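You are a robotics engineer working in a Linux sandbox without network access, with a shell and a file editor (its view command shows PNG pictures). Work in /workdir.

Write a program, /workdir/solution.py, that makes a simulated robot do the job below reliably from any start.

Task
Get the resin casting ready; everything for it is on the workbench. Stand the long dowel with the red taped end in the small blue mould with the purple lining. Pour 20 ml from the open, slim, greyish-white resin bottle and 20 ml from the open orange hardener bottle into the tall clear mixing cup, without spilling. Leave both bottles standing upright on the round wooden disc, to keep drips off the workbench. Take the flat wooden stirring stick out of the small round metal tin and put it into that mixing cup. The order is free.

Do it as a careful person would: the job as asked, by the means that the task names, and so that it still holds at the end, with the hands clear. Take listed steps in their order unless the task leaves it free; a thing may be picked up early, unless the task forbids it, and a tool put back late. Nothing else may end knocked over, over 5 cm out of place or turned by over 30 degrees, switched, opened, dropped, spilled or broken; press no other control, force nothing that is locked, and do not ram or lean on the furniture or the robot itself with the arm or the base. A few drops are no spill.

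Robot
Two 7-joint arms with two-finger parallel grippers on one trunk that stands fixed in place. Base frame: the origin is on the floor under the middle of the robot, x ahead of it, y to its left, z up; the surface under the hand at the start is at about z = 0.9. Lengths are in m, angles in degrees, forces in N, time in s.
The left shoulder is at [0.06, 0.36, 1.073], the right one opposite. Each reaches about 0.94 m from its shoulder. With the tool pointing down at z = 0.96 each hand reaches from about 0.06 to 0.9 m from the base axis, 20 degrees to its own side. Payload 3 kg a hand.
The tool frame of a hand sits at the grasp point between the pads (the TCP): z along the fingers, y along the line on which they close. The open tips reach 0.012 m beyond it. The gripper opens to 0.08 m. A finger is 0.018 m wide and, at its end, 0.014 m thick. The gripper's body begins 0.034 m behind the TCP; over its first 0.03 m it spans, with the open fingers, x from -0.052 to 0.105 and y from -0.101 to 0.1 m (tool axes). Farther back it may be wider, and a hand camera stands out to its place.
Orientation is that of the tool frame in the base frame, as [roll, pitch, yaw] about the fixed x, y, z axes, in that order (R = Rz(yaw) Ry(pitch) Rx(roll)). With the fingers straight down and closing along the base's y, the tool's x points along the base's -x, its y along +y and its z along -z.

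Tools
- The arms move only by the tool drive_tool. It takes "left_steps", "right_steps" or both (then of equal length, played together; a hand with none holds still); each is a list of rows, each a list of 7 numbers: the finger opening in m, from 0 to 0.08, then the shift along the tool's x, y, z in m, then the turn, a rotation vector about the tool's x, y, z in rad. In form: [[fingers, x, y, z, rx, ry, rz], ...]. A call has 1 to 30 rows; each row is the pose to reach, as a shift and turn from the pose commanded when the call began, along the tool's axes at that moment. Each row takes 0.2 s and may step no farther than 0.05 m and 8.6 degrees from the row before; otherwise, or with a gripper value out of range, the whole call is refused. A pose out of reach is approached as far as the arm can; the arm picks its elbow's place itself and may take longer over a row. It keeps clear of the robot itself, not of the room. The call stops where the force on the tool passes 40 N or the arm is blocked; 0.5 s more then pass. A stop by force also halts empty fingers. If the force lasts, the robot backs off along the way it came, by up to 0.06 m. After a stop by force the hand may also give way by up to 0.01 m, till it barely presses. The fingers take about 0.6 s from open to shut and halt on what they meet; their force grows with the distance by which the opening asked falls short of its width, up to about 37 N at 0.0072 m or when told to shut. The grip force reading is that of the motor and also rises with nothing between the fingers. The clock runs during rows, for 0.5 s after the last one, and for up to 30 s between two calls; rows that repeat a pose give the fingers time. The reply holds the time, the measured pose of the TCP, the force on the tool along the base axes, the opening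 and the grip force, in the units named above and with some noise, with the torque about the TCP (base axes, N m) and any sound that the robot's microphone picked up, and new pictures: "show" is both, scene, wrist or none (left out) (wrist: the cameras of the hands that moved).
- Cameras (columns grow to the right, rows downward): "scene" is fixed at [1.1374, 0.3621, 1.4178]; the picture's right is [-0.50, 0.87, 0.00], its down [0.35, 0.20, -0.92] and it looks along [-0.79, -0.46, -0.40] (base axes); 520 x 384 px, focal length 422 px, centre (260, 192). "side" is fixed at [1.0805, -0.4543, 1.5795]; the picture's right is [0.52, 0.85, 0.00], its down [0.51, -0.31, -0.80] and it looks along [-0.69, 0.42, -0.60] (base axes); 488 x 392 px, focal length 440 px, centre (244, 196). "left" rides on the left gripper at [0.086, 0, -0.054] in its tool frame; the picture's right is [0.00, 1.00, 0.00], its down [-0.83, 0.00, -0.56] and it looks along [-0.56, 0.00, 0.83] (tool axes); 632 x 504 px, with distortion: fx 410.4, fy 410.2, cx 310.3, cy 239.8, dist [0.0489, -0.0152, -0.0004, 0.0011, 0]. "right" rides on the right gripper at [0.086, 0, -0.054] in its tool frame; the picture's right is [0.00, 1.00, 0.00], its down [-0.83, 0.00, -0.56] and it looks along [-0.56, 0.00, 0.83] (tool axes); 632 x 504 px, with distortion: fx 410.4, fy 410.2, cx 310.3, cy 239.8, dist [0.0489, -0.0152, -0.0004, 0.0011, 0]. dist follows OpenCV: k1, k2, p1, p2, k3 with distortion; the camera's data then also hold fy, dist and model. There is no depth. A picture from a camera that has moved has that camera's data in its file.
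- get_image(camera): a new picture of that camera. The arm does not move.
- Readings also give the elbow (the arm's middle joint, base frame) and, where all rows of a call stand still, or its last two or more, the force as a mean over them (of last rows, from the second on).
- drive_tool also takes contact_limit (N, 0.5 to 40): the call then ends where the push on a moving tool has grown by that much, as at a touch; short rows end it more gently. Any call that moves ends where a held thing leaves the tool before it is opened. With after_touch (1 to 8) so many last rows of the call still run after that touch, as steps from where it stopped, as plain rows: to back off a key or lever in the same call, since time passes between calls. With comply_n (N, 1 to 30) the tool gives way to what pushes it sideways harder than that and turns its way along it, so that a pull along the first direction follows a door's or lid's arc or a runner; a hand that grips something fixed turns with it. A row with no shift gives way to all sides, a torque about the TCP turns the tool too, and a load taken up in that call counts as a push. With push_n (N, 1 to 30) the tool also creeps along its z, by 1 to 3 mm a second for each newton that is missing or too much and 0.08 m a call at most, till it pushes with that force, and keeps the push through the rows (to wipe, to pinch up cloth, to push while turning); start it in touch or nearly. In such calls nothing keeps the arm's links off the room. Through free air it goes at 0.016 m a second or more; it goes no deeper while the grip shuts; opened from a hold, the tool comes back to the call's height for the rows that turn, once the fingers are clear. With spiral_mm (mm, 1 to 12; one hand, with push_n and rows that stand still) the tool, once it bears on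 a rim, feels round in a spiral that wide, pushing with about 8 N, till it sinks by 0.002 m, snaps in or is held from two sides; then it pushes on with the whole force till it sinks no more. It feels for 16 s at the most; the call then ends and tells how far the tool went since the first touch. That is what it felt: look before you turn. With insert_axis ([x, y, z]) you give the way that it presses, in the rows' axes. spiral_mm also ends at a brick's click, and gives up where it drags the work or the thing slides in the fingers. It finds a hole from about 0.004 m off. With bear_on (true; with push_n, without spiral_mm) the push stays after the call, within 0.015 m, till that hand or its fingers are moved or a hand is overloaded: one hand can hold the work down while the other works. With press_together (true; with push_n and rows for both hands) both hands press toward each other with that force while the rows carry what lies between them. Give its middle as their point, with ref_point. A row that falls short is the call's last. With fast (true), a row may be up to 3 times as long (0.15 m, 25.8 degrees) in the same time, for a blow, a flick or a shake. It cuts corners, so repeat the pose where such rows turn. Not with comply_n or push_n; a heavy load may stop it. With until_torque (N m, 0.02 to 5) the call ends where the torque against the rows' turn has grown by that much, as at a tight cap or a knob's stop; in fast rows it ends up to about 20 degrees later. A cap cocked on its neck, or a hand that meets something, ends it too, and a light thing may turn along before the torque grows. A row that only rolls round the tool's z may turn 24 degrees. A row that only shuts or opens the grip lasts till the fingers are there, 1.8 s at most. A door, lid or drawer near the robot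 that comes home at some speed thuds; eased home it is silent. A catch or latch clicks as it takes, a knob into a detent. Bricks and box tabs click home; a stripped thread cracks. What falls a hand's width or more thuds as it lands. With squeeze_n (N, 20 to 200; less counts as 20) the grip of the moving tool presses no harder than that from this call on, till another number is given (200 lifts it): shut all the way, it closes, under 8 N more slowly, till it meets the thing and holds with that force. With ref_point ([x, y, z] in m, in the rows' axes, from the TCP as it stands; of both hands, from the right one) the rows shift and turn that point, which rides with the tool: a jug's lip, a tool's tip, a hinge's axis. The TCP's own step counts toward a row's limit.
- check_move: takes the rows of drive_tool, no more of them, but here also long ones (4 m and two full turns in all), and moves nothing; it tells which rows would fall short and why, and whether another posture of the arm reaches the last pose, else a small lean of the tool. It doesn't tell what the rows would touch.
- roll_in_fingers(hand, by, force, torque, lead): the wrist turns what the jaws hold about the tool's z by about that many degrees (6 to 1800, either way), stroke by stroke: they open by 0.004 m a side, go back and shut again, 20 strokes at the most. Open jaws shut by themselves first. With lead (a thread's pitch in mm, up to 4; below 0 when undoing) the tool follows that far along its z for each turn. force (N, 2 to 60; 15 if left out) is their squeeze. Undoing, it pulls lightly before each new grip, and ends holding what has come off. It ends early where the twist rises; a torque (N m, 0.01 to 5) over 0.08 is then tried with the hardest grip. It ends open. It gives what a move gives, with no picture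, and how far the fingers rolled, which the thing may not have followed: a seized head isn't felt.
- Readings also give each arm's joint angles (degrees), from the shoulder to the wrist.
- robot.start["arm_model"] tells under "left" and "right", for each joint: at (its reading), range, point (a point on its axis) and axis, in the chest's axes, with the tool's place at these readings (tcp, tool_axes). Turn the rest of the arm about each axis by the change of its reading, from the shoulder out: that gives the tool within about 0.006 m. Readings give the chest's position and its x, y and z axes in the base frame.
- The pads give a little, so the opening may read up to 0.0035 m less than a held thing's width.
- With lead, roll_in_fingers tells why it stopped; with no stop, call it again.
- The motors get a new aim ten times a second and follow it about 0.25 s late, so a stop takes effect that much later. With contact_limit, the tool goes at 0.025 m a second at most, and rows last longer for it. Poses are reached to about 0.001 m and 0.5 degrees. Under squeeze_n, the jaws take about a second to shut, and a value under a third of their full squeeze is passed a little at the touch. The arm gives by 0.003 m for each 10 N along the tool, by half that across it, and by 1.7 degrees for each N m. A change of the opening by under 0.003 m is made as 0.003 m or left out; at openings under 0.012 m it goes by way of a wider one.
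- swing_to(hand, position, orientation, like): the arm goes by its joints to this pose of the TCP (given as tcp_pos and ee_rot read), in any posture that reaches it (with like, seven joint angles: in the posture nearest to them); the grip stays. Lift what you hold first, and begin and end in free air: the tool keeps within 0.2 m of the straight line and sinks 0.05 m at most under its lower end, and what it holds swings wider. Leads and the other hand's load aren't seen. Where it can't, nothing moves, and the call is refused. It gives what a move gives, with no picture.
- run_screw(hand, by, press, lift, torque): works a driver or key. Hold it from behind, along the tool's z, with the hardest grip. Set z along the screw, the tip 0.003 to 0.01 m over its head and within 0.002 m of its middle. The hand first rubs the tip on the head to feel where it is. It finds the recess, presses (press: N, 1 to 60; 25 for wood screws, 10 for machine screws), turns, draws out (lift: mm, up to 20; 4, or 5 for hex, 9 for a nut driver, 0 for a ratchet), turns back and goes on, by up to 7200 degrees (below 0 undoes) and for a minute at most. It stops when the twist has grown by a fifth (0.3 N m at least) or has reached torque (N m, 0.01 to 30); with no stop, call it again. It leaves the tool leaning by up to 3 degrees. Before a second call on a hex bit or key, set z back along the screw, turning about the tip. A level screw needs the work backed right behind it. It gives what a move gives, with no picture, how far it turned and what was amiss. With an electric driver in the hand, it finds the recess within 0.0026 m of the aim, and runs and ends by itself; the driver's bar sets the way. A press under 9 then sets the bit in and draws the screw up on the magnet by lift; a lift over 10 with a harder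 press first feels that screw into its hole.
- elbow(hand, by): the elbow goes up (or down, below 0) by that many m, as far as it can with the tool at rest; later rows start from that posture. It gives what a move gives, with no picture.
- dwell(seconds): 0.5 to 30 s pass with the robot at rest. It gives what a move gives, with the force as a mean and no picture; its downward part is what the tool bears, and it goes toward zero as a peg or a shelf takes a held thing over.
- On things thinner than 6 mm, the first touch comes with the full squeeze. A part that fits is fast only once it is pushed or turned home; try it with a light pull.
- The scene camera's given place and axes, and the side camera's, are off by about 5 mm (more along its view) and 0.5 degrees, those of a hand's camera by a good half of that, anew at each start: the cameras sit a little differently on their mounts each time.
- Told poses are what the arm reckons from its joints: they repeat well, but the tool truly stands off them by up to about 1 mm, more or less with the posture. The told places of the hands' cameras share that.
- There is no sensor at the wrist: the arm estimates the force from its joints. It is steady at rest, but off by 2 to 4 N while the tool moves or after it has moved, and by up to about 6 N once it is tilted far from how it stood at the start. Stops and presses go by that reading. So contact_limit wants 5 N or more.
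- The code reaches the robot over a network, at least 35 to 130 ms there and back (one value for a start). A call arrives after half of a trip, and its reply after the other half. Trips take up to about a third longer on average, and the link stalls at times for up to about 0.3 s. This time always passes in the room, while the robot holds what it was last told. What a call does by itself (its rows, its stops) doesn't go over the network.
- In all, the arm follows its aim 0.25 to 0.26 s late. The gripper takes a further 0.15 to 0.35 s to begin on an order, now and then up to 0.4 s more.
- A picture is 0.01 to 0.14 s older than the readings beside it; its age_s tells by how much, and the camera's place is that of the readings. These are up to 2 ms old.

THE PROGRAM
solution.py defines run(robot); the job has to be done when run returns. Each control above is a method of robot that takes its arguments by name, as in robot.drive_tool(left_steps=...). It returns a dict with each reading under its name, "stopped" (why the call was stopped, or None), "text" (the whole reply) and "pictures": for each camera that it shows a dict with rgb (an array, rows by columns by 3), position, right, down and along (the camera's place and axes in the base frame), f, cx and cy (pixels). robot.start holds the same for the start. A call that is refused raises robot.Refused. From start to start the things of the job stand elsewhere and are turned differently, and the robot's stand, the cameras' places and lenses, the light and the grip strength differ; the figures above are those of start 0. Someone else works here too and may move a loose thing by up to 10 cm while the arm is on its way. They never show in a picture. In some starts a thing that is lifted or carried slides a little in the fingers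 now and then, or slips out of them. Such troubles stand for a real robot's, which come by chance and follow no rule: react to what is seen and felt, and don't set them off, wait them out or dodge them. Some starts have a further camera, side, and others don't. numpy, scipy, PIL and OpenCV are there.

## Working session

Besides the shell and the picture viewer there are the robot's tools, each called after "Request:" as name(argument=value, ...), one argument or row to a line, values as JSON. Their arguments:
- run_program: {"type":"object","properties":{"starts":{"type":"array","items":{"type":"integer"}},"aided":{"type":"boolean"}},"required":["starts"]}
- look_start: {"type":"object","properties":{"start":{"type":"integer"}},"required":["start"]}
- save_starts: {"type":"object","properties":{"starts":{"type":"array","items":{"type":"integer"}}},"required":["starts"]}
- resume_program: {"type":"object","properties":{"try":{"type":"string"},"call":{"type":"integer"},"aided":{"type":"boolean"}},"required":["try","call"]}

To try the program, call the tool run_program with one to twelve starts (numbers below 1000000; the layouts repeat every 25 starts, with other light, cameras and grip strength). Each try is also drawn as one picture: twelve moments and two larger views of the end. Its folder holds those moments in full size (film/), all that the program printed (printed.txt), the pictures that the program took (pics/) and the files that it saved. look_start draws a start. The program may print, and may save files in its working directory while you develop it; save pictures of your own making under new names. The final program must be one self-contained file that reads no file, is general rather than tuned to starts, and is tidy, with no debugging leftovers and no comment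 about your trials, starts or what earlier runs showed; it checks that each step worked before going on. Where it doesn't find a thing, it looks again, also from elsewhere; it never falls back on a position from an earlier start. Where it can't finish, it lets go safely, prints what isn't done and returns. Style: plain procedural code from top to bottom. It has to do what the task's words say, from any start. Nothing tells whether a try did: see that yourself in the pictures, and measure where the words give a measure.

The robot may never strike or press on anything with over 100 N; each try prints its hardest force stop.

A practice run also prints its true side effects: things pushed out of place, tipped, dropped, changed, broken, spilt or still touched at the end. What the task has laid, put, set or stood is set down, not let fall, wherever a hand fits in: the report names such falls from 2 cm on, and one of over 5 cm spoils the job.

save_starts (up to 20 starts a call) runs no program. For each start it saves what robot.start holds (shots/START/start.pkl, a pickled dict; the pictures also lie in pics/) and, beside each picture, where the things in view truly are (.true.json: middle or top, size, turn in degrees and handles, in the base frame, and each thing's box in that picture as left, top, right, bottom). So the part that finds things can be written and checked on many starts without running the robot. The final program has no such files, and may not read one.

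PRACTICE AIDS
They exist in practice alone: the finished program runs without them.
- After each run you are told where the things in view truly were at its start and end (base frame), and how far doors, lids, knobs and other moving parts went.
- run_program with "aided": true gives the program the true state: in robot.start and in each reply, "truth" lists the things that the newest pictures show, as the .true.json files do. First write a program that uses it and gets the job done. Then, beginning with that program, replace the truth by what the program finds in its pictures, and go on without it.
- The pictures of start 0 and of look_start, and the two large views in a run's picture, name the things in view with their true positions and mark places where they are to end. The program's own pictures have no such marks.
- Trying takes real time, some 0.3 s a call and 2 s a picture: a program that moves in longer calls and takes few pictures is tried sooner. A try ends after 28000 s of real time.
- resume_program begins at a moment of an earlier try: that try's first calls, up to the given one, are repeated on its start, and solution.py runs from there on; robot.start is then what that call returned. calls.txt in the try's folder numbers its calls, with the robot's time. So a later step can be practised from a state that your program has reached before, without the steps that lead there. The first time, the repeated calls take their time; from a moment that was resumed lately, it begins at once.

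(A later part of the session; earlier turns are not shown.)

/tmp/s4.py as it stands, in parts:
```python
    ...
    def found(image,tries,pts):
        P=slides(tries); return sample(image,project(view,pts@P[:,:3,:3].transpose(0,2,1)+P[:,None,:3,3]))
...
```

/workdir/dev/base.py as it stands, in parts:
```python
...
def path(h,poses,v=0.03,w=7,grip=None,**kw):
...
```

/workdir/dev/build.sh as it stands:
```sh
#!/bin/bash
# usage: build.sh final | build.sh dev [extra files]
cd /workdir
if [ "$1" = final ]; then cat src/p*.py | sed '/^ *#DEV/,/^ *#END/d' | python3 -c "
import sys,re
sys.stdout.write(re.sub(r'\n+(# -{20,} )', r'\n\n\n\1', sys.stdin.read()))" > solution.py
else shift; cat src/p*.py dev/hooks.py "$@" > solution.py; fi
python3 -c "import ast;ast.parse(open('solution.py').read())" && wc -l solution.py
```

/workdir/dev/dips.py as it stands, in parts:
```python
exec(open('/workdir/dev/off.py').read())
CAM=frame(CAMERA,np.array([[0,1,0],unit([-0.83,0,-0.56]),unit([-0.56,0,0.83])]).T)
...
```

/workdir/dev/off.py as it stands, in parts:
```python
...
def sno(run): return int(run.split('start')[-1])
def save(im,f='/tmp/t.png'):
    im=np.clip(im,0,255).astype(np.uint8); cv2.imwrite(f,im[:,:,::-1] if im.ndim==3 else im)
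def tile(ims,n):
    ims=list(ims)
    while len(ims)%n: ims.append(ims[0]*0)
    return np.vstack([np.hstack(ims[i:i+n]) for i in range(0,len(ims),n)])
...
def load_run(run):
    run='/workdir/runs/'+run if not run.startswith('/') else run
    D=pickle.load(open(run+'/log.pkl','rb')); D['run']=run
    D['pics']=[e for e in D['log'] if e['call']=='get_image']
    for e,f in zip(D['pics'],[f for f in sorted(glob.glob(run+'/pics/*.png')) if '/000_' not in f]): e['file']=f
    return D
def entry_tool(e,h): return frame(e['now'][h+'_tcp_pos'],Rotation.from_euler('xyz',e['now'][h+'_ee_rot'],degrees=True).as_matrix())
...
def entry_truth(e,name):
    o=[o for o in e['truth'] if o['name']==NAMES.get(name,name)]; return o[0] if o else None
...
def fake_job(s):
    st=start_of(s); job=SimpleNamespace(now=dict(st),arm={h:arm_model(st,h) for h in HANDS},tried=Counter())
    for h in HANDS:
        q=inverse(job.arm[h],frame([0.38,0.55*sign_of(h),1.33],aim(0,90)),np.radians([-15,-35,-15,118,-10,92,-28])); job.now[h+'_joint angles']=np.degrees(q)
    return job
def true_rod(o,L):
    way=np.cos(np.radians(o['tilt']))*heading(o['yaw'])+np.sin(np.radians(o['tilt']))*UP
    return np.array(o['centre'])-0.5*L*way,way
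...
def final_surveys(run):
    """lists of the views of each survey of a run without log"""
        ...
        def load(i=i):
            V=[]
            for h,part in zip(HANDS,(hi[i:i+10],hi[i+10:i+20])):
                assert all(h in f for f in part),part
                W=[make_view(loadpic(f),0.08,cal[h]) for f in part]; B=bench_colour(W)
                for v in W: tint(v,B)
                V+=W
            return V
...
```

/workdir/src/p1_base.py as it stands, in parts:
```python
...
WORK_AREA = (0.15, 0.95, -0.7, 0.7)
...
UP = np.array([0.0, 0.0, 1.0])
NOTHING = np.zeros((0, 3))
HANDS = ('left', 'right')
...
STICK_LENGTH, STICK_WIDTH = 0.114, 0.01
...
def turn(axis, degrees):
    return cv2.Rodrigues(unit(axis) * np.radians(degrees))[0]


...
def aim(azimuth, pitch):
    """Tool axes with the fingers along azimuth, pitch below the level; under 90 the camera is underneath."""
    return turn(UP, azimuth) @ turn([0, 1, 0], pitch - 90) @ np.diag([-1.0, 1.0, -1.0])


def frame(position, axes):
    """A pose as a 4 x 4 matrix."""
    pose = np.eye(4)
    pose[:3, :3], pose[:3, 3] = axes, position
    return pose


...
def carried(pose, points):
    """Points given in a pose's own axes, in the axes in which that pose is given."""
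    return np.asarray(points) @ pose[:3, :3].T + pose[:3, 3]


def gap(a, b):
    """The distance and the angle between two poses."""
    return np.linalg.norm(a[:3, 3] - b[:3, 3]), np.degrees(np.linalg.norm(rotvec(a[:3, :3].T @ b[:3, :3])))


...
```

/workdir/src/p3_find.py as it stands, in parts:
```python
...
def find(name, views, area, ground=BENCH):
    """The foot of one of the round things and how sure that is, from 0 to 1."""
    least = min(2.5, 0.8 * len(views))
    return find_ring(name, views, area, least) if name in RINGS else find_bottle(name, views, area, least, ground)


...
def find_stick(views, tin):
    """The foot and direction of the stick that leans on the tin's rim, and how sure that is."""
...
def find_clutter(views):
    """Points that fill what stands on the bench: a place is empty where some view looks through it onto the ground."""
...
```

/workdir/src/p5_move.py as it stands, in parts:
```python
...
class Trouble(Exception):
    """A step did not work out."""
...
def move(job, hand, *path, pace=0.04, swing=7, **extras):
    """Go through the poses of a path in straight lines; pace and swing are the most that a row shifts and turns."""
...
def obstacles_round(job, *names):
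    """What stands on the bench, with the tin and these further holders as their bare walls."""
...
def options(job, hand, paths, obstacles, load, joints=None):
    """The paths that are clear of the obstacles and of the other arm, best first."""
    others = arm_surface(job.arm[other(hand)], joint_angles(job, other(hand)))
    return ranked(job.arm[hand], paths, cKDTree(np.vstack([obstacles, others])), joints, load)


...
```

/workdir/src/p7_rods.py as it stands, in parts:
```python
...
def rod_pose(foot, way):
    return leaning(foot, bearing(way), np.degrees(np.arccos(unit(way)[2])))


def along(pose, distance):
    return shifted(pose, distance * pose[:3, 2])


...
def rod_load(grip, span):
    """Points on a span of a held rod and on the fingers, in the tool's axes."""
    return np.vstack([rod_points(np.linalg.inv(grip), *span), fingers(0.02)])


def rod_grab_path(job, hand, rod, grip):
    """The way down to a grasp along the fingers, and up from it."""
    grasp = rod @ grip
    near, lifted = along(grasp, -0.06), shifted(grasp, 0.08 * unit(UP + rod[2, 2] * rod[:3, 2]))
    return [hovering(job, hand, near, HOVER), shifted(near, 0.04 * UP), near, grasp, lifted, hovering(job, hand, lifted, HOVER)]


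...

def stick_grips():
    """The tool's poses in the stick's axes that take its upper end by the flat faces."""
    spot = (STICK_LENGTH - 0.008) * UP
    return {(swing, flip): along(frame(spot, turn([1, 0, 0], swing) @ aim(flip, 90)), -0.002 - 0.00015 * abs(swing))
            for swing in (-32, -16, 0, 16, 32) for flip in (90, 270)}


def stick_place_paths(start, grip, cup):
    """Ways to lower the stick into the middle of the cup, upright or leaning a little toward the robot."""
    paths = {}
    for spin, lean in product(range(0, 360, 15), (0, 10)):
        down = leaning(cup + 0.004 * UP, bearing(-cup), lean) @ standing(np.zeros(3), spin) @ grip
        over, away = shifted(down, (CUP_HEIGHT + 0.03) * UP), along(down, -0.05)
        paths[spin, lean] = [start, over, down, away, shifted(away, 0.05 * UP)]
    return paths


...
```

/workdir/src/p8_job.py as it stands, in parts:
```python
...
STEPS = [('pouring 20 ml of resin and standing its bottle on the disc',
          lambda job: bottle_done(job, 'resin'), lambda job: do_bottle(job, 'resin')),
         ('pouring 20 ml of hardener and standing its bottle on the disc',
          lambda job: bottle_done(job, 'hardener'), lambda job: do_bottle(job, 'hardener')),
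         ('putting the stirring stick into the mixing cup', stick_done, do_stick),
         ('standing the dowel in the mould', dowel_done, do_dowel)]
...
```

```bash
cd /workdir; cat > dev/x6.py <<'E'

# stick only: grip it askew, then force the put-back once the turn has been measured
STEPS[:] = [STEPS[2]]
STATE = {'n': 0, 'chosen': 0, 'turn': 0}
_lift_rod, _choose, _in_hand = lift_rod, choose, stick_in_hand
def lift_rod(job, hand, name, path):
    seq = [15, -15, 24, 0] if job.found['cup'][0] > 0.65 else [-24, 20, -10, 0]
    STATE.update(turn=seq[min(STATE['n'], 3)], n=STATE['n'] + 1, chosen=0)
    askew = frame([0, 0, 0], turn([0, 1, 0], STATE['turn']))
    _lift_rod(job, hand, name, [*path[:3], path[3] @ askew, path[4] @ askew, path[5] @ askew])
    move(job, hand, path[5], pace=0.02)
def stick_in_hand(view, tool, grip):
    held, score = _in_hand(view, tool, grip)
    print('askew', STATE['turn'], 'measured', gap(held, grip)[1], score)
    return held, score
def choose(job, hand, paths, obstacles, load, what):
    STATE['chosen'] += 1
    if STATE['turn'] and STATE['chosen'] > 1:
        raise Trouble('faked: no way')
    return _choose(job, hand, paths, obstacles, load, what)
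E
dev/build.sh dev dev/x6.py; cat dev/hooks.py | head -70
```

```text
1826 solution.py

import pickle, time, traceback
np.set_printoptions(precision=4, suppress=True, linewidth=200)
NAMES = {'cup': 'mixing cup', 'disc': 'round table top', 'tin': 'stick tin', 'mould': 'silicone mould', 'resin': 'resin bottle',
         'hardener': 'hardener bottle', 'dowel': 'taped dowel', 'stick': 'stirring stick'}
SPY = []
class Spy:
    def __init__(self, robot):
        self.robot = robot; self.start = robot.start; self.Refused = robot.Refused; self.T = {}; self.log = []; self.n = 0; self.now = robot.start; self.tag = ''; self.grip = None
        SPY.append(self); self.f = open('dev.txt', 'w'); self.t0 = time.time()
        self.take('start', {}, robot.start)
    def take(self, name, kw, r):
        if 'clock' in r and 'left_tcp_pos' in r: self.now = r
        t = r.get('truth') or []
        if isinstance(t, dict): t = t['things']
        for o in t:
            old = self.T.get(o['name'])
            if old and not o['name'].startswith(('paint','measuring','bottle cap')) and 'centre' in o and name == 'get_image' and np.linalg.norm(np.subtract(old['centre'], o['centre'])) > 0.004 and not self.tag.startswith(tuple(k for k in ('resin', 'hardener', 'stick', 'dowel') if NAMES[k] == o['name'] and 'near' not in self.tag)):
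                note(None, 'TRUTH', o['name'], old['centre'], '->', o['centre'], 'tilt', o.get('tilt'), 'tag', self.tag)
            self.T[o['name']] = o
        self.log.append(dict(n=self.n, call=name, cam=kw.get('camera'), tag=self.tag, truth=t if name in ('get_image', 'start') else [], grip=self.grip,
                             now={k: v for k, v in self.now.items() if k.startswith(('left', 'right', 'clock'))}, text=r.get('text') if r.get('stopped') else None))
    def __getattr__(self, name):
        def call(**kw):
            self.n += 1
            r = getattr(self.robot, name)(**kw); self.take(name, kw, r)
            if r.get('stopped') and 'contact_limit' not in kw: note(None, 'STOPPED', r['stopped'][:150])
            for line in (r.get('text') or '').split('\n'):
                if 'leant' in line or 'sound' in line.lower() or 'heard' in line.lower(): note(None, 'SOUND', line[:150])
            return r
        return call
def note(job, *a):
    if SPY: s = SPY[-1]; print('[%d %.0fs]' % (s.n, s.now['clock']), *a, file=s.f, flush=True)
def dev_error(job, name, foot):
    o = job.robot.T.get(NAMES[name])
    return '' if o is None else ((foot - o['centre'])[:2] * 1000).round(1)
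def dev_held(job, name, pose):
    o = job.robot.T.get(NAMES[name])
    return '' if o is None else ((carried(np.linalg.inv(pose), o['centre']) - [0, 0, 0.06]) * 1000).round(1)
def dev_rod(job, name, pose):
    o = job.robot.T.get(NAMES[name])
    if o is None: return ''
    c = (carried(np.linalg.inv(pose), o['centre']) - [0, 0, o['size'][0] / 2]) * 1000
    return f"{c.round(1)} elev {np.degrees(np.arcsin(pose[2, 2])):.0f}/{o['tilt']} az {bearing(pose[:3, 2]):.0f}/{o['yaw']}"
def dev_truth(job, name): return {k: v for k, v in job.robot.T.get(NAMES[name], {}).items() if k in ('centre', 'tilt', 'yaw', 'foot_top_z')}
def dev_tag(job, tag): job.robot.tag = tag
_print = print
def dev_run(job):
    global print
    print = lambda *a, **k: (_print(*a, **k), 'file' in k or note(None, *a))
    try: work(job)
    except Exception: print(traceback.format_exc()[-700:])
    pickle.dump(dict(log=job.robot.log, mount=job.mount, bench=job.bench), open('log.pkl', 'wb'))
    print('clock', job.robot.now['clock'], 'calls', job.robot.n, 'real', round(time.time() - job.robot.t0), {k: round(float(v), 1) for k, v in job.poured.items()}, 'undone', [s[0][:25] for s in job.undone])
```

Request:
run_program(
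  starts=[619,100],
  aided=true,
)

```text
start 619: the program ran to its end; ended at 223 s after 149 calls; force stops 0; side effects: none; picture: runs/028_start619/film.png
truly, at the start (base frame, m): taped dowel middle [0.362, 0.282, 0.903], turned -7.0 degrees; silicone mould middle [0.398, 0.103, 0.931], turned 90.0 degrees; resin bottle middle [0.565, -0.057, 0.96], turned -73.0 degrees; mixing cup middle [0.665, -0.129, 0.947], turned -95.0 degrees; round table top middle [0.338, -0.367, 0.909], turned -68.0 degrees; hardener bottle middle [0.701, -0.003, 0.96], turned 59.0 degrees; stirring stick middle [0.571, 0.231, 0.954], turned 85.0 degrees; resin box lid middle [0.424, 0.379, 1.042], turned to 36.5 degrees (shut 0.0, open 170.0); putty plug middle [0.771, 0.145, 1.007], turned 90.0 degrees; stick tin middle [0.56, 0.22, 0.934], turned 90.0 degrees; bottle cap middle [0.7, -0.3, 0.908], turned 90.0 degrees; bottle cap middle [0.7, -0.37, 0.908], turned 90.0 degrees; measuring cup middle [0.569, 0.132, 0.916], turned -120.0 degrees; putty scrap middle [0.636, -0.194, 0.901], turned 62.0 degrees; measuring cup middle [0.575, 0.064, 0.916], turned 110.0 degrees; masking tape middle [0.65, -0.5, 0.917], turned 90.0 degrees
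truly, at the end (base frame, m): taped dowel middle [0.362, 0.282, 0.903], turned -7.0 degrees; silicone mould middle [0.398, 0.103, 0.931], turned 90.0 degrees; resin bottle middle [0.565, -0.057, 0.96], turned -73.0 degrees; mixing cup middle [0.665, -0.129, 0.947], turned -95.0 degrees; round table top middle [0.338, -0.367, 0.909], turned -68.0 degrees; hardener bottle middle [0.701, -0.003, 0.96], turned 59.0 degrees; stirring stick middle [0.677, -0.129, 0.958], turned -5.0 degrees; resin box lid middle [0.424, 0.379, 1.042], turned to 36.5 degrees (shut 0.0, open 170.0); sheathing tape middle [0.43, -0.6, 0.93], turned 90.0 degrees; resin box middle [0.423, 0.379, 0.963], turned 60.0 degrees; tape scrap middle [0.355, 0.621, 0.911], turned 26.0 degrees; paint stand middle [0.409, 0.636, 0.925], turned 24.0 degrees; paint stand middle [0.259, 0.688, 0.925], turned 82.0 degrees
truly, parts that move: resin box lid turns from 0 (shut) to 170 (open) degrees: 36.5 at the start, 36.5 to 36.5 on the way, 36.5 at the end
askew 15 measured 1.999999999999998 0.4174143373966217
clock 222.6 calls 149 real 284 {} undone []

start 100: the program ran to its end; ended at 346 s after 232 calls; force stops 0; side effects: none; picture: runs/028_start100/film.png
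truly, at the start (base frame, m): taped dowel middle [0.362, 0.282, 0.903], turned -7.0 degrees; silicone mould middle [0.397, 0.104, 0.931], turned 90.0 degrees; resin bottle middle [0.436, -0.185, 0.96], turned 2.0 degrees; mixing cup middle [0.623, -0.085, 0.947], turned 90.0 degrees; round table top middle [0.4, -0.337, 0.909], turned -4.0 degrees; hardener bottle middle [0.629, -0.399, 0.96], turned -150.0 degrees; stirring stick middle [0.571, 0.231, 0.954], turned 85.0 degrees; resin box lid middle [0.424, 0.379, 1.042], turned to 36.5 degrees (shut 0.0, open 170.0); crumpled cling film middle [0.398, 0.099, 0.918]; stick tin middle [0.56, 0.22, 0.934], turned 90.0 degrees; plywood offcut middle [0.414, 0.141, 0.906], turned 94.0 degrees; measuring cup middle [0.568, 0.132, 0.916], turned -120.0 degrees; measuring cup middle [0.574, 0.064, 0.916], turned 110.0 degrees; putty plug middle [0.77, 0.145, 1.007], turned 90.0 degrees; resin box middle [0.423, 0.38, 0.963], turned 60.0 degrees; paper towel middle [0.306, 0.046, 0.896], its own corners [[0.385, -0.117, 0.9], [0.462, 0.136, 0.9], [0.223, 0.209, 0.899], [0.193, -0.042, 0.828]], 95% lying open
truly, at the end (base frame, m): taped dowel middle [0.362, 0.282, 0.903], turned -7.0 degrees; silicone mould middle [0.397, 0.104, 0.931], turned 90.0 degrees; resin bottle middle [0.436, -0.185, 0.96], turned 2.0 degrees; mixing cup middle [0.606, -0.091, 0.947], turned 96.0 degrees; round table top middle [0.4, -0.337, 0.909], turned -4.0 degrees; hardener bottle middle [0.629, -0.399, 0.96], turned -150.0 degrees; stirring stick middle [0.612, -0.089, 0.955], turned 21.0 degrees; resin box lid middle [0.424, 0.379, 1.042], turned to 36.5 degrees (shut 0.0, open 170.0); sheathing tape middle [0.43, -0.6, 0.93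], turned 90.0 degrees; resin box middle [0.423, 0.38, 0.963], turned 60.0 degrees; tape scrap middle [0.355, 0.621, 0.911], turned 26.0 degrees; paint stand middle [0.409, 0.636, 0.925], turned 24.0 degrees; paint stand middle [0.259, 0.688, 0.925], turned 82.0 degrees
truly, parts that move: resin box lid turns from 0 (shut) to 170 (open) degrees: 36.5 at the start, 36.5 to 36.5 on the way, 36.5 at the end
askew -24 measured 29.999999999999993 0.8124540448188782
Setback in putting the stirring stick into the mixing cup: faked: no way
askew 20 measured 29.999999999999993 0.0
clock 345.8 calls 232 real 424 {} undone []
```

```bash
cd /workdir; dev/build.sh final; cmp solution.py dev/final_v4.py && echo final restored
```

```text
1640 solution.py
final restored
```

```bash
cd /workdir; cat > /tmp/a.py <<'E'
exec(open('/workdir/dev/off.py').read())
ims=[]
for run in ('028_start619','028_start100'):
    D=load_run(run)
    for e in D['pics']:
        if e['tag']!='survey':
            o=entry_truth(e,'stick'); T=entry_tool(e,e['cam'])
            foot,way=true_rod(o,STICK_LENGTH)
            if way[2]<0: foot,way=foot+STICK_LENGTH*way,-way
            b=np.linalg.inv(T)
            print(run,e['tag'],os.path.basename(e['file']),'foot in tool',carried(b,foot),'angle',np.degrees(np.arctan2(*(b[:3,:3]@-way)[[0,2]])).round(1),'grip',None if e['grip'] is None else np.degrees(np.arctan2(*(-np.linalg.inv(e['grip'])[[0,2],2]))).round(1))
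            im=cv2.resize(cv2.imread(e['file'])[:,:,::-1].copy(),(474,378),interpolation=cv2.INTER_AREA); cv2.putText(im,run[4:]+' '+os.path.basename(e['file']),(4,14),0,0.5,(255,255,0),1); ims.append(im)
save(tile(ims[0::2]+ims[1::2],3))
E
python3 /tmp/a.py; cat runs/028_start*/dev.txt | cut -c1-200
```

```text
028_start619 stick near 083_left.png foot in tool [-0.0233  0.001   0.1671] angle -13.6 grip None
028_start619 stick over 095_left.png foot in tool [-0.035  -0.0011  0.1096] angle -15.9 grip None
028_start100 stick near 083_left.png foot in tool [-0.0254  0.0004  0.1673] angle -13.0 grip None
028_start100 stick over 095_left.png foot in tool [-0.0017  0.0001  0.1088] angle -15.9 grip None
028_start100 stick near 181_left.png foot in tool [-0.052  -0.0044  0.1598] angle -29.2 grip None
028_start100 stick over 191_left.png foot in tool [-0.0729 -0.0008  0.0896] angle -32.9 grip None
[33 42s] calib 1268 849 0.00055 [ 0.4 -1.3 -2.5  4.6  2.3 -6.9]
[64 82s] calib 1550 751 0.00109 [-0.2 -2.  -0.2 -3.5 -0.9  0.2]
[64 82s] locate tin [0.56  0.221 0.9  ] 0.56 [0. 1.]
[64 82s] stick in tin 0.71 {'centre': [0.571, 0.231, 0.954], 'yaw': 85.0, 'tilt': 63, 'foot_top_z': [0.904, 1.005]}
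[64 82s] locate cup [ 0.6225 -0.0845  0.9   ] 1.03 [-0.5  0.5]
[64 82s] stick 0.71 [ 1.6 -2.1  0.4] elev 61/63 az 92/85.0
[64 82s] takes 21 [(0.75, ('left', (-16, 90)))] direct 4
[64 82s] choose take the stick 4 [(0.7, ('left', (-16, 90)))]
[68 105s] near tin 0.65 [1. 1. 0.] [1. 2.]
[71 110s] gap 0.0012
[74 115s] choose put the stick into the cup 14 [(0.7, (105, 0))]
[77 123s] askew -24 measured 29.999999999999993 0.8124540448188782
[77 123s] stick in hand 0.81 30 [  1.  -27.8   5.5] elev 90/90 az -93/-173.0 [ 1.  -0.1 -2.6] elev 60/90 az -173/-173.0
[80 138s] touch left True [0.614  0.2566 1.0025] short 0.0163
[81 139s] touch left True [0.6132 0.257  1.002 ] short 0.0159
[82 140s] touch left True [0.6134 0.2568 1.0016] short 0.0154
[82 140s] Setback in putting the stirring stick into the mixing cup: faked: no way
[148 222s] locate tin [0.558 0.225 0.9  ] 0.51 [0. 1.]
[148 222s] stick in tin 0.86 {'centre': [0.556, 0.234, 0.951], 'yaw': 103.0, 'tilt': 55, 'foot_top_z': [0.904, 0.999]}
[148 222s] locate cup [ 0.623 -0.085  0.9  ] 0.99 [ 0. -0.]
[148 222s] stick 0.86 [ 1.7 -2.1 -1.5] elev 58/55 az 108/103.0
[148 222s] takes 17 [(0.75, ('left', (-32, 90)))] direct 4
[148 222s] choose take the stick 4 [(0.55, ('left', (-32, 90)))]
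[152 234s] near tin 0.57 [0. 1. 0.] [0. 2.]
[155 239s] gap 0.0011
[158 245s] choose put the stick into the cup 9 [(0.55, (120, 0))]
[161 252s] askew 20 measured 29.999999999999993 0.0
[161 252s] stick in hand 0.0 30 [ 1.8 17.6 -3.5] elev 90/89 az -167/19.0 [  1.8 -13.4  -2.7] elev 60/89 az 22/19.0
[161 252s] cup 1.5 [-0.5  0.5]
[163 259s] touch left False [ 0.6201 -0.0865  1.0159] short 0.0005
[232 346s] locate tin [0.558 0.225 0.9  ] 0.66 [0. 1.]
[232 346s] stick in tin 0.25 {'centre': [0.612, -0.089, 0.955], 'yaw': 21.0, 'tilt': 89, 'foot_top_z': [0.903, 1.008]}
[232 346s] locate cup [ 0.6055 -0.0905  0.9   ] 0.98 [-0.5  0.5]
[232 346s] locate cup [ 0.6055 -0.0905  0.9   ] 0.98 [-0.5  0.5]
[232 346s] clock 345.8 calls 232 real 424 {} undone []
[33 41s] calib 1049 540 0.00095 [ 3.4 -1.4 -2.9 -3.4 -2.9  0.9]
[64 82s] calib 2103 1131 0.00089 [ 1.   1.6 -2.2  1.2 -0.6  1. ]
[64 82s] locate tin [0.561 0.22  0.9  ] 0.52 [ 1. -0.]
[64 82s] stick in tin 0.7 {'centre': [0.571, 0.231, 0.954], 'yaw': 85.0, 'tilt': 63, 'foot_top_z': [0.904, 1.005]}
[64 82s] locate cup [ 0.6655 -0.1285  0.9   ] 1.09 [0.5 0.5]
[64 82s] stick 0.7 [ 1.7 -3.3  1.2] elev 60/63 az 90/85.0
[64 82s] takes 20 [(0.75, ('left', (-16, 90)))] direct 7
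[64 82s] choose take the stick 7 [(0.57, ('left', (-16, 90)))]
[68 109s] near tin 0.61 [1. 1. 0.] [2. 1.]
[71 114s] gap 0.0013
[74 119s] choose put the stick into the cup 3 [(0.57, (105, 0))]
[77 127s] askew 15 measured 1.999999999999998 0.4174143373966217
[77 127s] stick in hand 0.42 2 [ 0.8  4.5 -4.5] elev 90/90 az -176/1.0 [ 0.8  2.4 -4.6] elev 88/90 az 4/1.0
[77 127s] cup 1.65 [1. 0.]
[79 134s] touch left True [ 0.6643 -0.129   1.0184] short 0.0042
[80 135s] touch left False [ 0.6646 -0.1282  1.018 ] short 0.0038
[149 223s] locate tin [0.561 0.221 0.9  ] 0.61 [1. 0.]
[149 223s] stick in tin 0.26 {'centre': [0.677, -0.129, 0.958], 'yaw': -5.0, 'tilt': 86, 'foot_top_z': [0.903, 1.012]}
[149 223s] locate cup [ 0.665 -0.128  0.9  ] 1.03 [-0.  1.]
[149 223s] clock 222.6 calls 149 real 284 {} undone []
```

View /tmp/t.png

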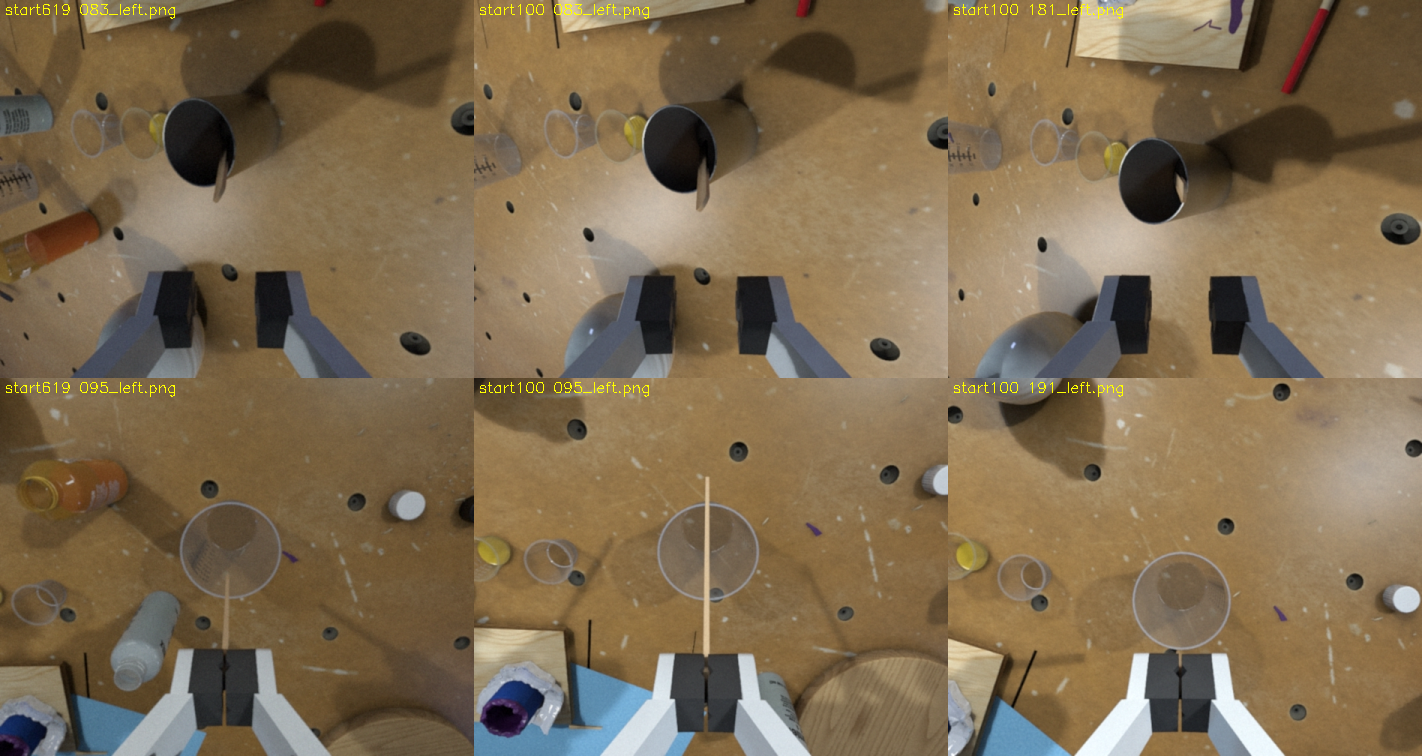

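```bash
cd /workdir
cat > dev/stick_opts.py <<'E'
exec(open('/workdir/dev/off.py').read())
for run in sys.argv[1:]:
    c=f'/tmp/so_{run}.pkl'
    if not os.path.exists(c):
        W=final_surveys(run)[2]()
        tin=find('tin',W,WORK_AREA)[0]; cup=find('cup',W,WORK_AREA)[0]
        pickle.dump((tin,cup,find_stick(W,tin),find_clutter(W)),open(c,'wb'))
    tin,cup,(foot,way,sc),clutter=pickle.load(open(c,'rb'))
    job=fake_job(0); job.clutter=clutter; job.rods={}; job.found={'cup':cup,'tin':tin}
    obs=obstacles_round(job,'cup'); rod=rod_pose(foot,way); G=stick_grips(); res={}
    for hand in HANDS:
        P={k:rod_grab_path(job,hand,rod,g) for k,g in G.items()}
        for m,k,q in options(job,hand,P,obs,NOTHING):
            f=options(job,hand,stick_place_paths(P[k][-1],G[k],cup),obs,rod_load(G[k],(0,STICK_LENGTH)),q)
            if f: res[hand[0],k]=max(res.get((hand[0],k),0),round(float(min(m,f[0][0])),2))
    print(run,'L%d'%(sno(run)%25),cup[:2].round(2),round(sc,2),' '.join(f'{h}{k[0]}/{k[1]}:{m}' for (h,k),m in sorted(res.items(),key=lambda e:-e[1])),flush=True)
E
(python3 dev/stick_opts.py $(cd runs; ls -d 026_* 025_*) > /tmp/o1.txt 2>&1 & python3 dev/stick_opts.py $(cd runs; ls -d 027_* 018_*) > /tmp/o2.txt 2>&1; wait); cat /tmp/o1.txt /tmp/o2.txt
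```

```text
025_start20 L20 [ 0.62 -0.05] 0.69 l-16/90:0.71 l0/90:0.65 l-32/270:0.55 l-32/90:0.52 l-16/270:0.48 l0/270:0.25 l16/90:0.24
025_start21 L21 [ 0.6  -0.12] 0.73 l-16/90:0.68 l0/90:0.58 l-32/270:0.54 l-32/90:0.53 l-16/270:0.53 l0/270:0.3 l16/90:0.29
025_start22 L22 [ 0.64 -0.02] 0.75 l-16/90:0.69 l0/90:0.65 l-16/270:0.56 l-32/270:0.54 l-32/90:0.5 l16/90:0.46 l0/270:0.36 l32/90:0.25
025_start23 L23 [ 0.59 -0.12] 0.72 l-16/90:0.65 l-16/270:0.64 l0/90:0.6 l-32/270:0.53 l-32/90:0.52 l0/270:0.46 l32/90:0.26 l16/90:0.24
025_start24 L24 [ 0.51 -0.03] 0.74 l-16/90:0.76 l0/90:0.73 l-32/90:0.63 l-32/270:0.55 l-16/270:0.48 l16/90:0.34 l0/270:0.25
026_start123 L23 [ 0.59 -0.12] 0.75 l-16/270:0.66 l-16/90:0.65 l0/90:0.6 l-32/270:0.52 l-32/90:0.52 l0/270:0.51 l32/90:0.32 l16/90:0.3 l16/270:0.12
026_start127 L2 [ 0.59 -0.13] 0.75 l-16/90:0.69 l0/90:0.58 l-32/90:0.55 l-32/270:0.55 l-16/270:0.53 l0/270:0.3 l16/90:0.19
026_start128 L3 [ 0.72 -0.12] 0.78 l-32/270:0.54 l-16/270:0.4 l-32/90:0.29 l16/90:0.24
026_start130 L5 [ 0.56 -0.04] 0.72 l-16/90:0.74 l0/90:0.72 l-32/90:0.56 l-32/270:0.54 l-16/270:0.4 l16/90:0.25
026_start134 L9 [ 0.74 -0.11] 0.76 l-32/270:0.53 l-32/90:0.25 l32/90:0.21
026_start138 L13 [ 0.74 -0.04] 0.7 l-16/90:0.57 l-32/270:0.55 l-32/90:0.45 l-16/270:0.44 l16/90:0.4
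026_start140 L15 [ 0.76 -0.01] 0.76 l-16/270:0.59 l-32/270:0.54 l-16/90:0.45 l-32/90:0.44 l16/90:0.43 l32/90:0.2
026_start142 L17 [ 0.68 -0.01] 0.71 l-16/90:0.69 l0/90:0.58 l-32/270:0.55 l-32/90:0.49 l-16/270:0.48 l16/90:0.31 l0/270:0.25
018_start15 L15 [ 0.76 -0.01] 0.75 l-16/270:0.55 l-16/90:0.5 l16/90:0.49 l32/90:0.27
018_start16 L16 [ 0.65 -0.09] 0.72 l-16/90:0.67 l-32/270:0.55 l-32/90:0.52 l-16/270:0.51 l0/90:0.47 l16/90:0.39 l0/270:0.3
018_start17 L17 [ 0.68 -0.01] 0.72 l-16/90:0.69 l0/90:0.58 l-32/270:0.56 l-16/270:0.55 l-32/90:0.53 l0/270:0.37 l16/90:0.36
018_start18 L18 [0.75 0.03] 0.74 l-16/90:0.56 l-16/270:0.55 l-32/270:0.51 l-32/90:0.47 l16/90:0.4
018_start19 L19 [ 0.67 -0.13] 0.75 l-16/90:0.56 l-32/270:0.53 l-16/270:0.49 l-32/90:0.46 l16/90:0.33
027_start100 L0 [ 0.62 -0.08] 0.71 l-16/90:0.7 l0/90:0.6 l-16/270:0.57 l-32/270:0.56 l-32/90:0.54 l0/270:0.41 l16/90:0.4 l16/270:0.14
027_start207 L7 [ 0.69 -0.02] 0.76 l-16/90:0.68 l-32/270:0.56 l-16/270:0.52 l0/90:0.51 l-32/90:0.49 l16/90:0.38 l0/270:0.31
027_start308 L8 [ 0.62 -0.09] 0.72 l-16/90:0.66 l0/90:0.6 l-16/270:0.57 l16/90:0.38 l0/270:0.36
027_start410 L10 [ 0.51 -0.08] 0.76 l-16/90:0.75 l0/90:0.73 l-32/90:0.58 l-32/270:0.54 l-16/270:0.49 l16/90:0.3 l0/270:0.26
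027_start512 L12 [ 0.64 -0.08] 0.75 l-16/90:0.67 l0/90:0.58 l-32/270:0.57 l-16/270:0.55 l-32/90:0.52 l0/270:0.34 l16/90:0.26
027_start619 L19 [ 0.67 -0.13] 0.72 l-16/90:0.56 l-32/270:0.53 l-16/270:0.49 l-32/90:0.46 l16/90:0.33
027_start722 L22 [ 0.64 -0.02] 0.71 l-16/90:0.7 l0/90:0.66 l16/90:0.59 l-16/270:0.58 l-32/270:0.55 l-32/90:0.51 l0/270:0.39 l32/90:0.29
027_start804 L4 [ 0.69 -0.05] 0.72 l-16/90:0.65 l-32/270:0.56 l-16/270:0.53 l-32/90:0.47 l16/90:0.42 l0/90:0.29 l0/270:0.29 l32/90:0.19
```

```bash
cd /workdir; python3 - <<'E'
p='src/p7_rods.py'; s=open(p).read()
a=s[s.index("def stick_grips():"):s.index("def stick_place_paths")]
print(a)
b='''def stick_grips():
    """The tool's poses in the stick's axes that take its upper end by the flat faces and leave it in the camera's view."""
    spot = (STICK_LENGTH - 0.008) * UP
    return {(swing, flip): along(frame(spot, aim(flip, 90 + swing)), -0.002 - 0.00015 * abs(swing))
            for swing in (-32, -16, 0, 16) for flip in (90, 270)}


'''
open('/tmp/old.py','w').write(a.replace('stick_grips','old_grips'))
open(p,'w').write(s.replace(a,b))
E
cat > /tmp/a.py <<'E'
exec(open('/workdir/dev/off.py').read()); exec(open('/tmp/old.py').read())
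O=old_grips()
for k,g in stick_grips().items():
    ko=min(O,key=lambda j:gap(O[j],g)[1]); print(k,'= old',ko,np.round(gap(O[ko],g),4),'foot in tool',np.linalg.inv(g)[:3,3])
E
python3 /tmp/a.py
```

```text
def stick_grips():
    """The tool's poses in the stick's axes that take its upper end by the flat faces."""
    spot = (STICK_LENGTH - 0.008) * UP
    return {(swing, flip): along(frame(spot, turn([1, 0, 0], swing) @ aim(flip, 90)), -0.002 - 0.00015 * abs(swing))
            for swing in (-32, -16, 0, 16, 32) for flip in (90, 270)}



(-32, 90) = old (32, 90) [0. 0.] foot in tool [ 0.0562 -0.      0.0967]
(-32, 270) = old (-32, 270) [0. 0.] foot in tool [0.0562 0.     0.0967]
(-16, 90) = old (16, 90) [0. 0.] foot in tool [0.0292 0.     0.1063]
(-16, 270) = old (-16, 270) [0. 0.] foot in tool [0.0292 0.     0.1063]
(0, 90) = old (0, 90) [0. 0.] foot in tool [-0.    -0.     0.108]
(0, 270) = old (0, 270) [0. 0.] foot in tool [0.    0.    0.108]
(16, 90) = old (-16, 90) [0. 0.] foot in tool [-0.0292 -0.      0.1063]
(16, 270) = old (16, 270) [0. 0.] foot in tool [-0.0292 -0.      0.1063]
```

```bash
cd /workdir; dev/build.sh final; cp solution.py dev/final_v5.py; diff solution.py dev/final_v3.py | grep -c '^[<>]'; python3 -m pyflakes solution.py 2>&1 | head; grep -n "DEV\|dev_\|note(" solution.py | head
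```

```text
1640 solution.py
19
python3.13: No module named pyflakes
```

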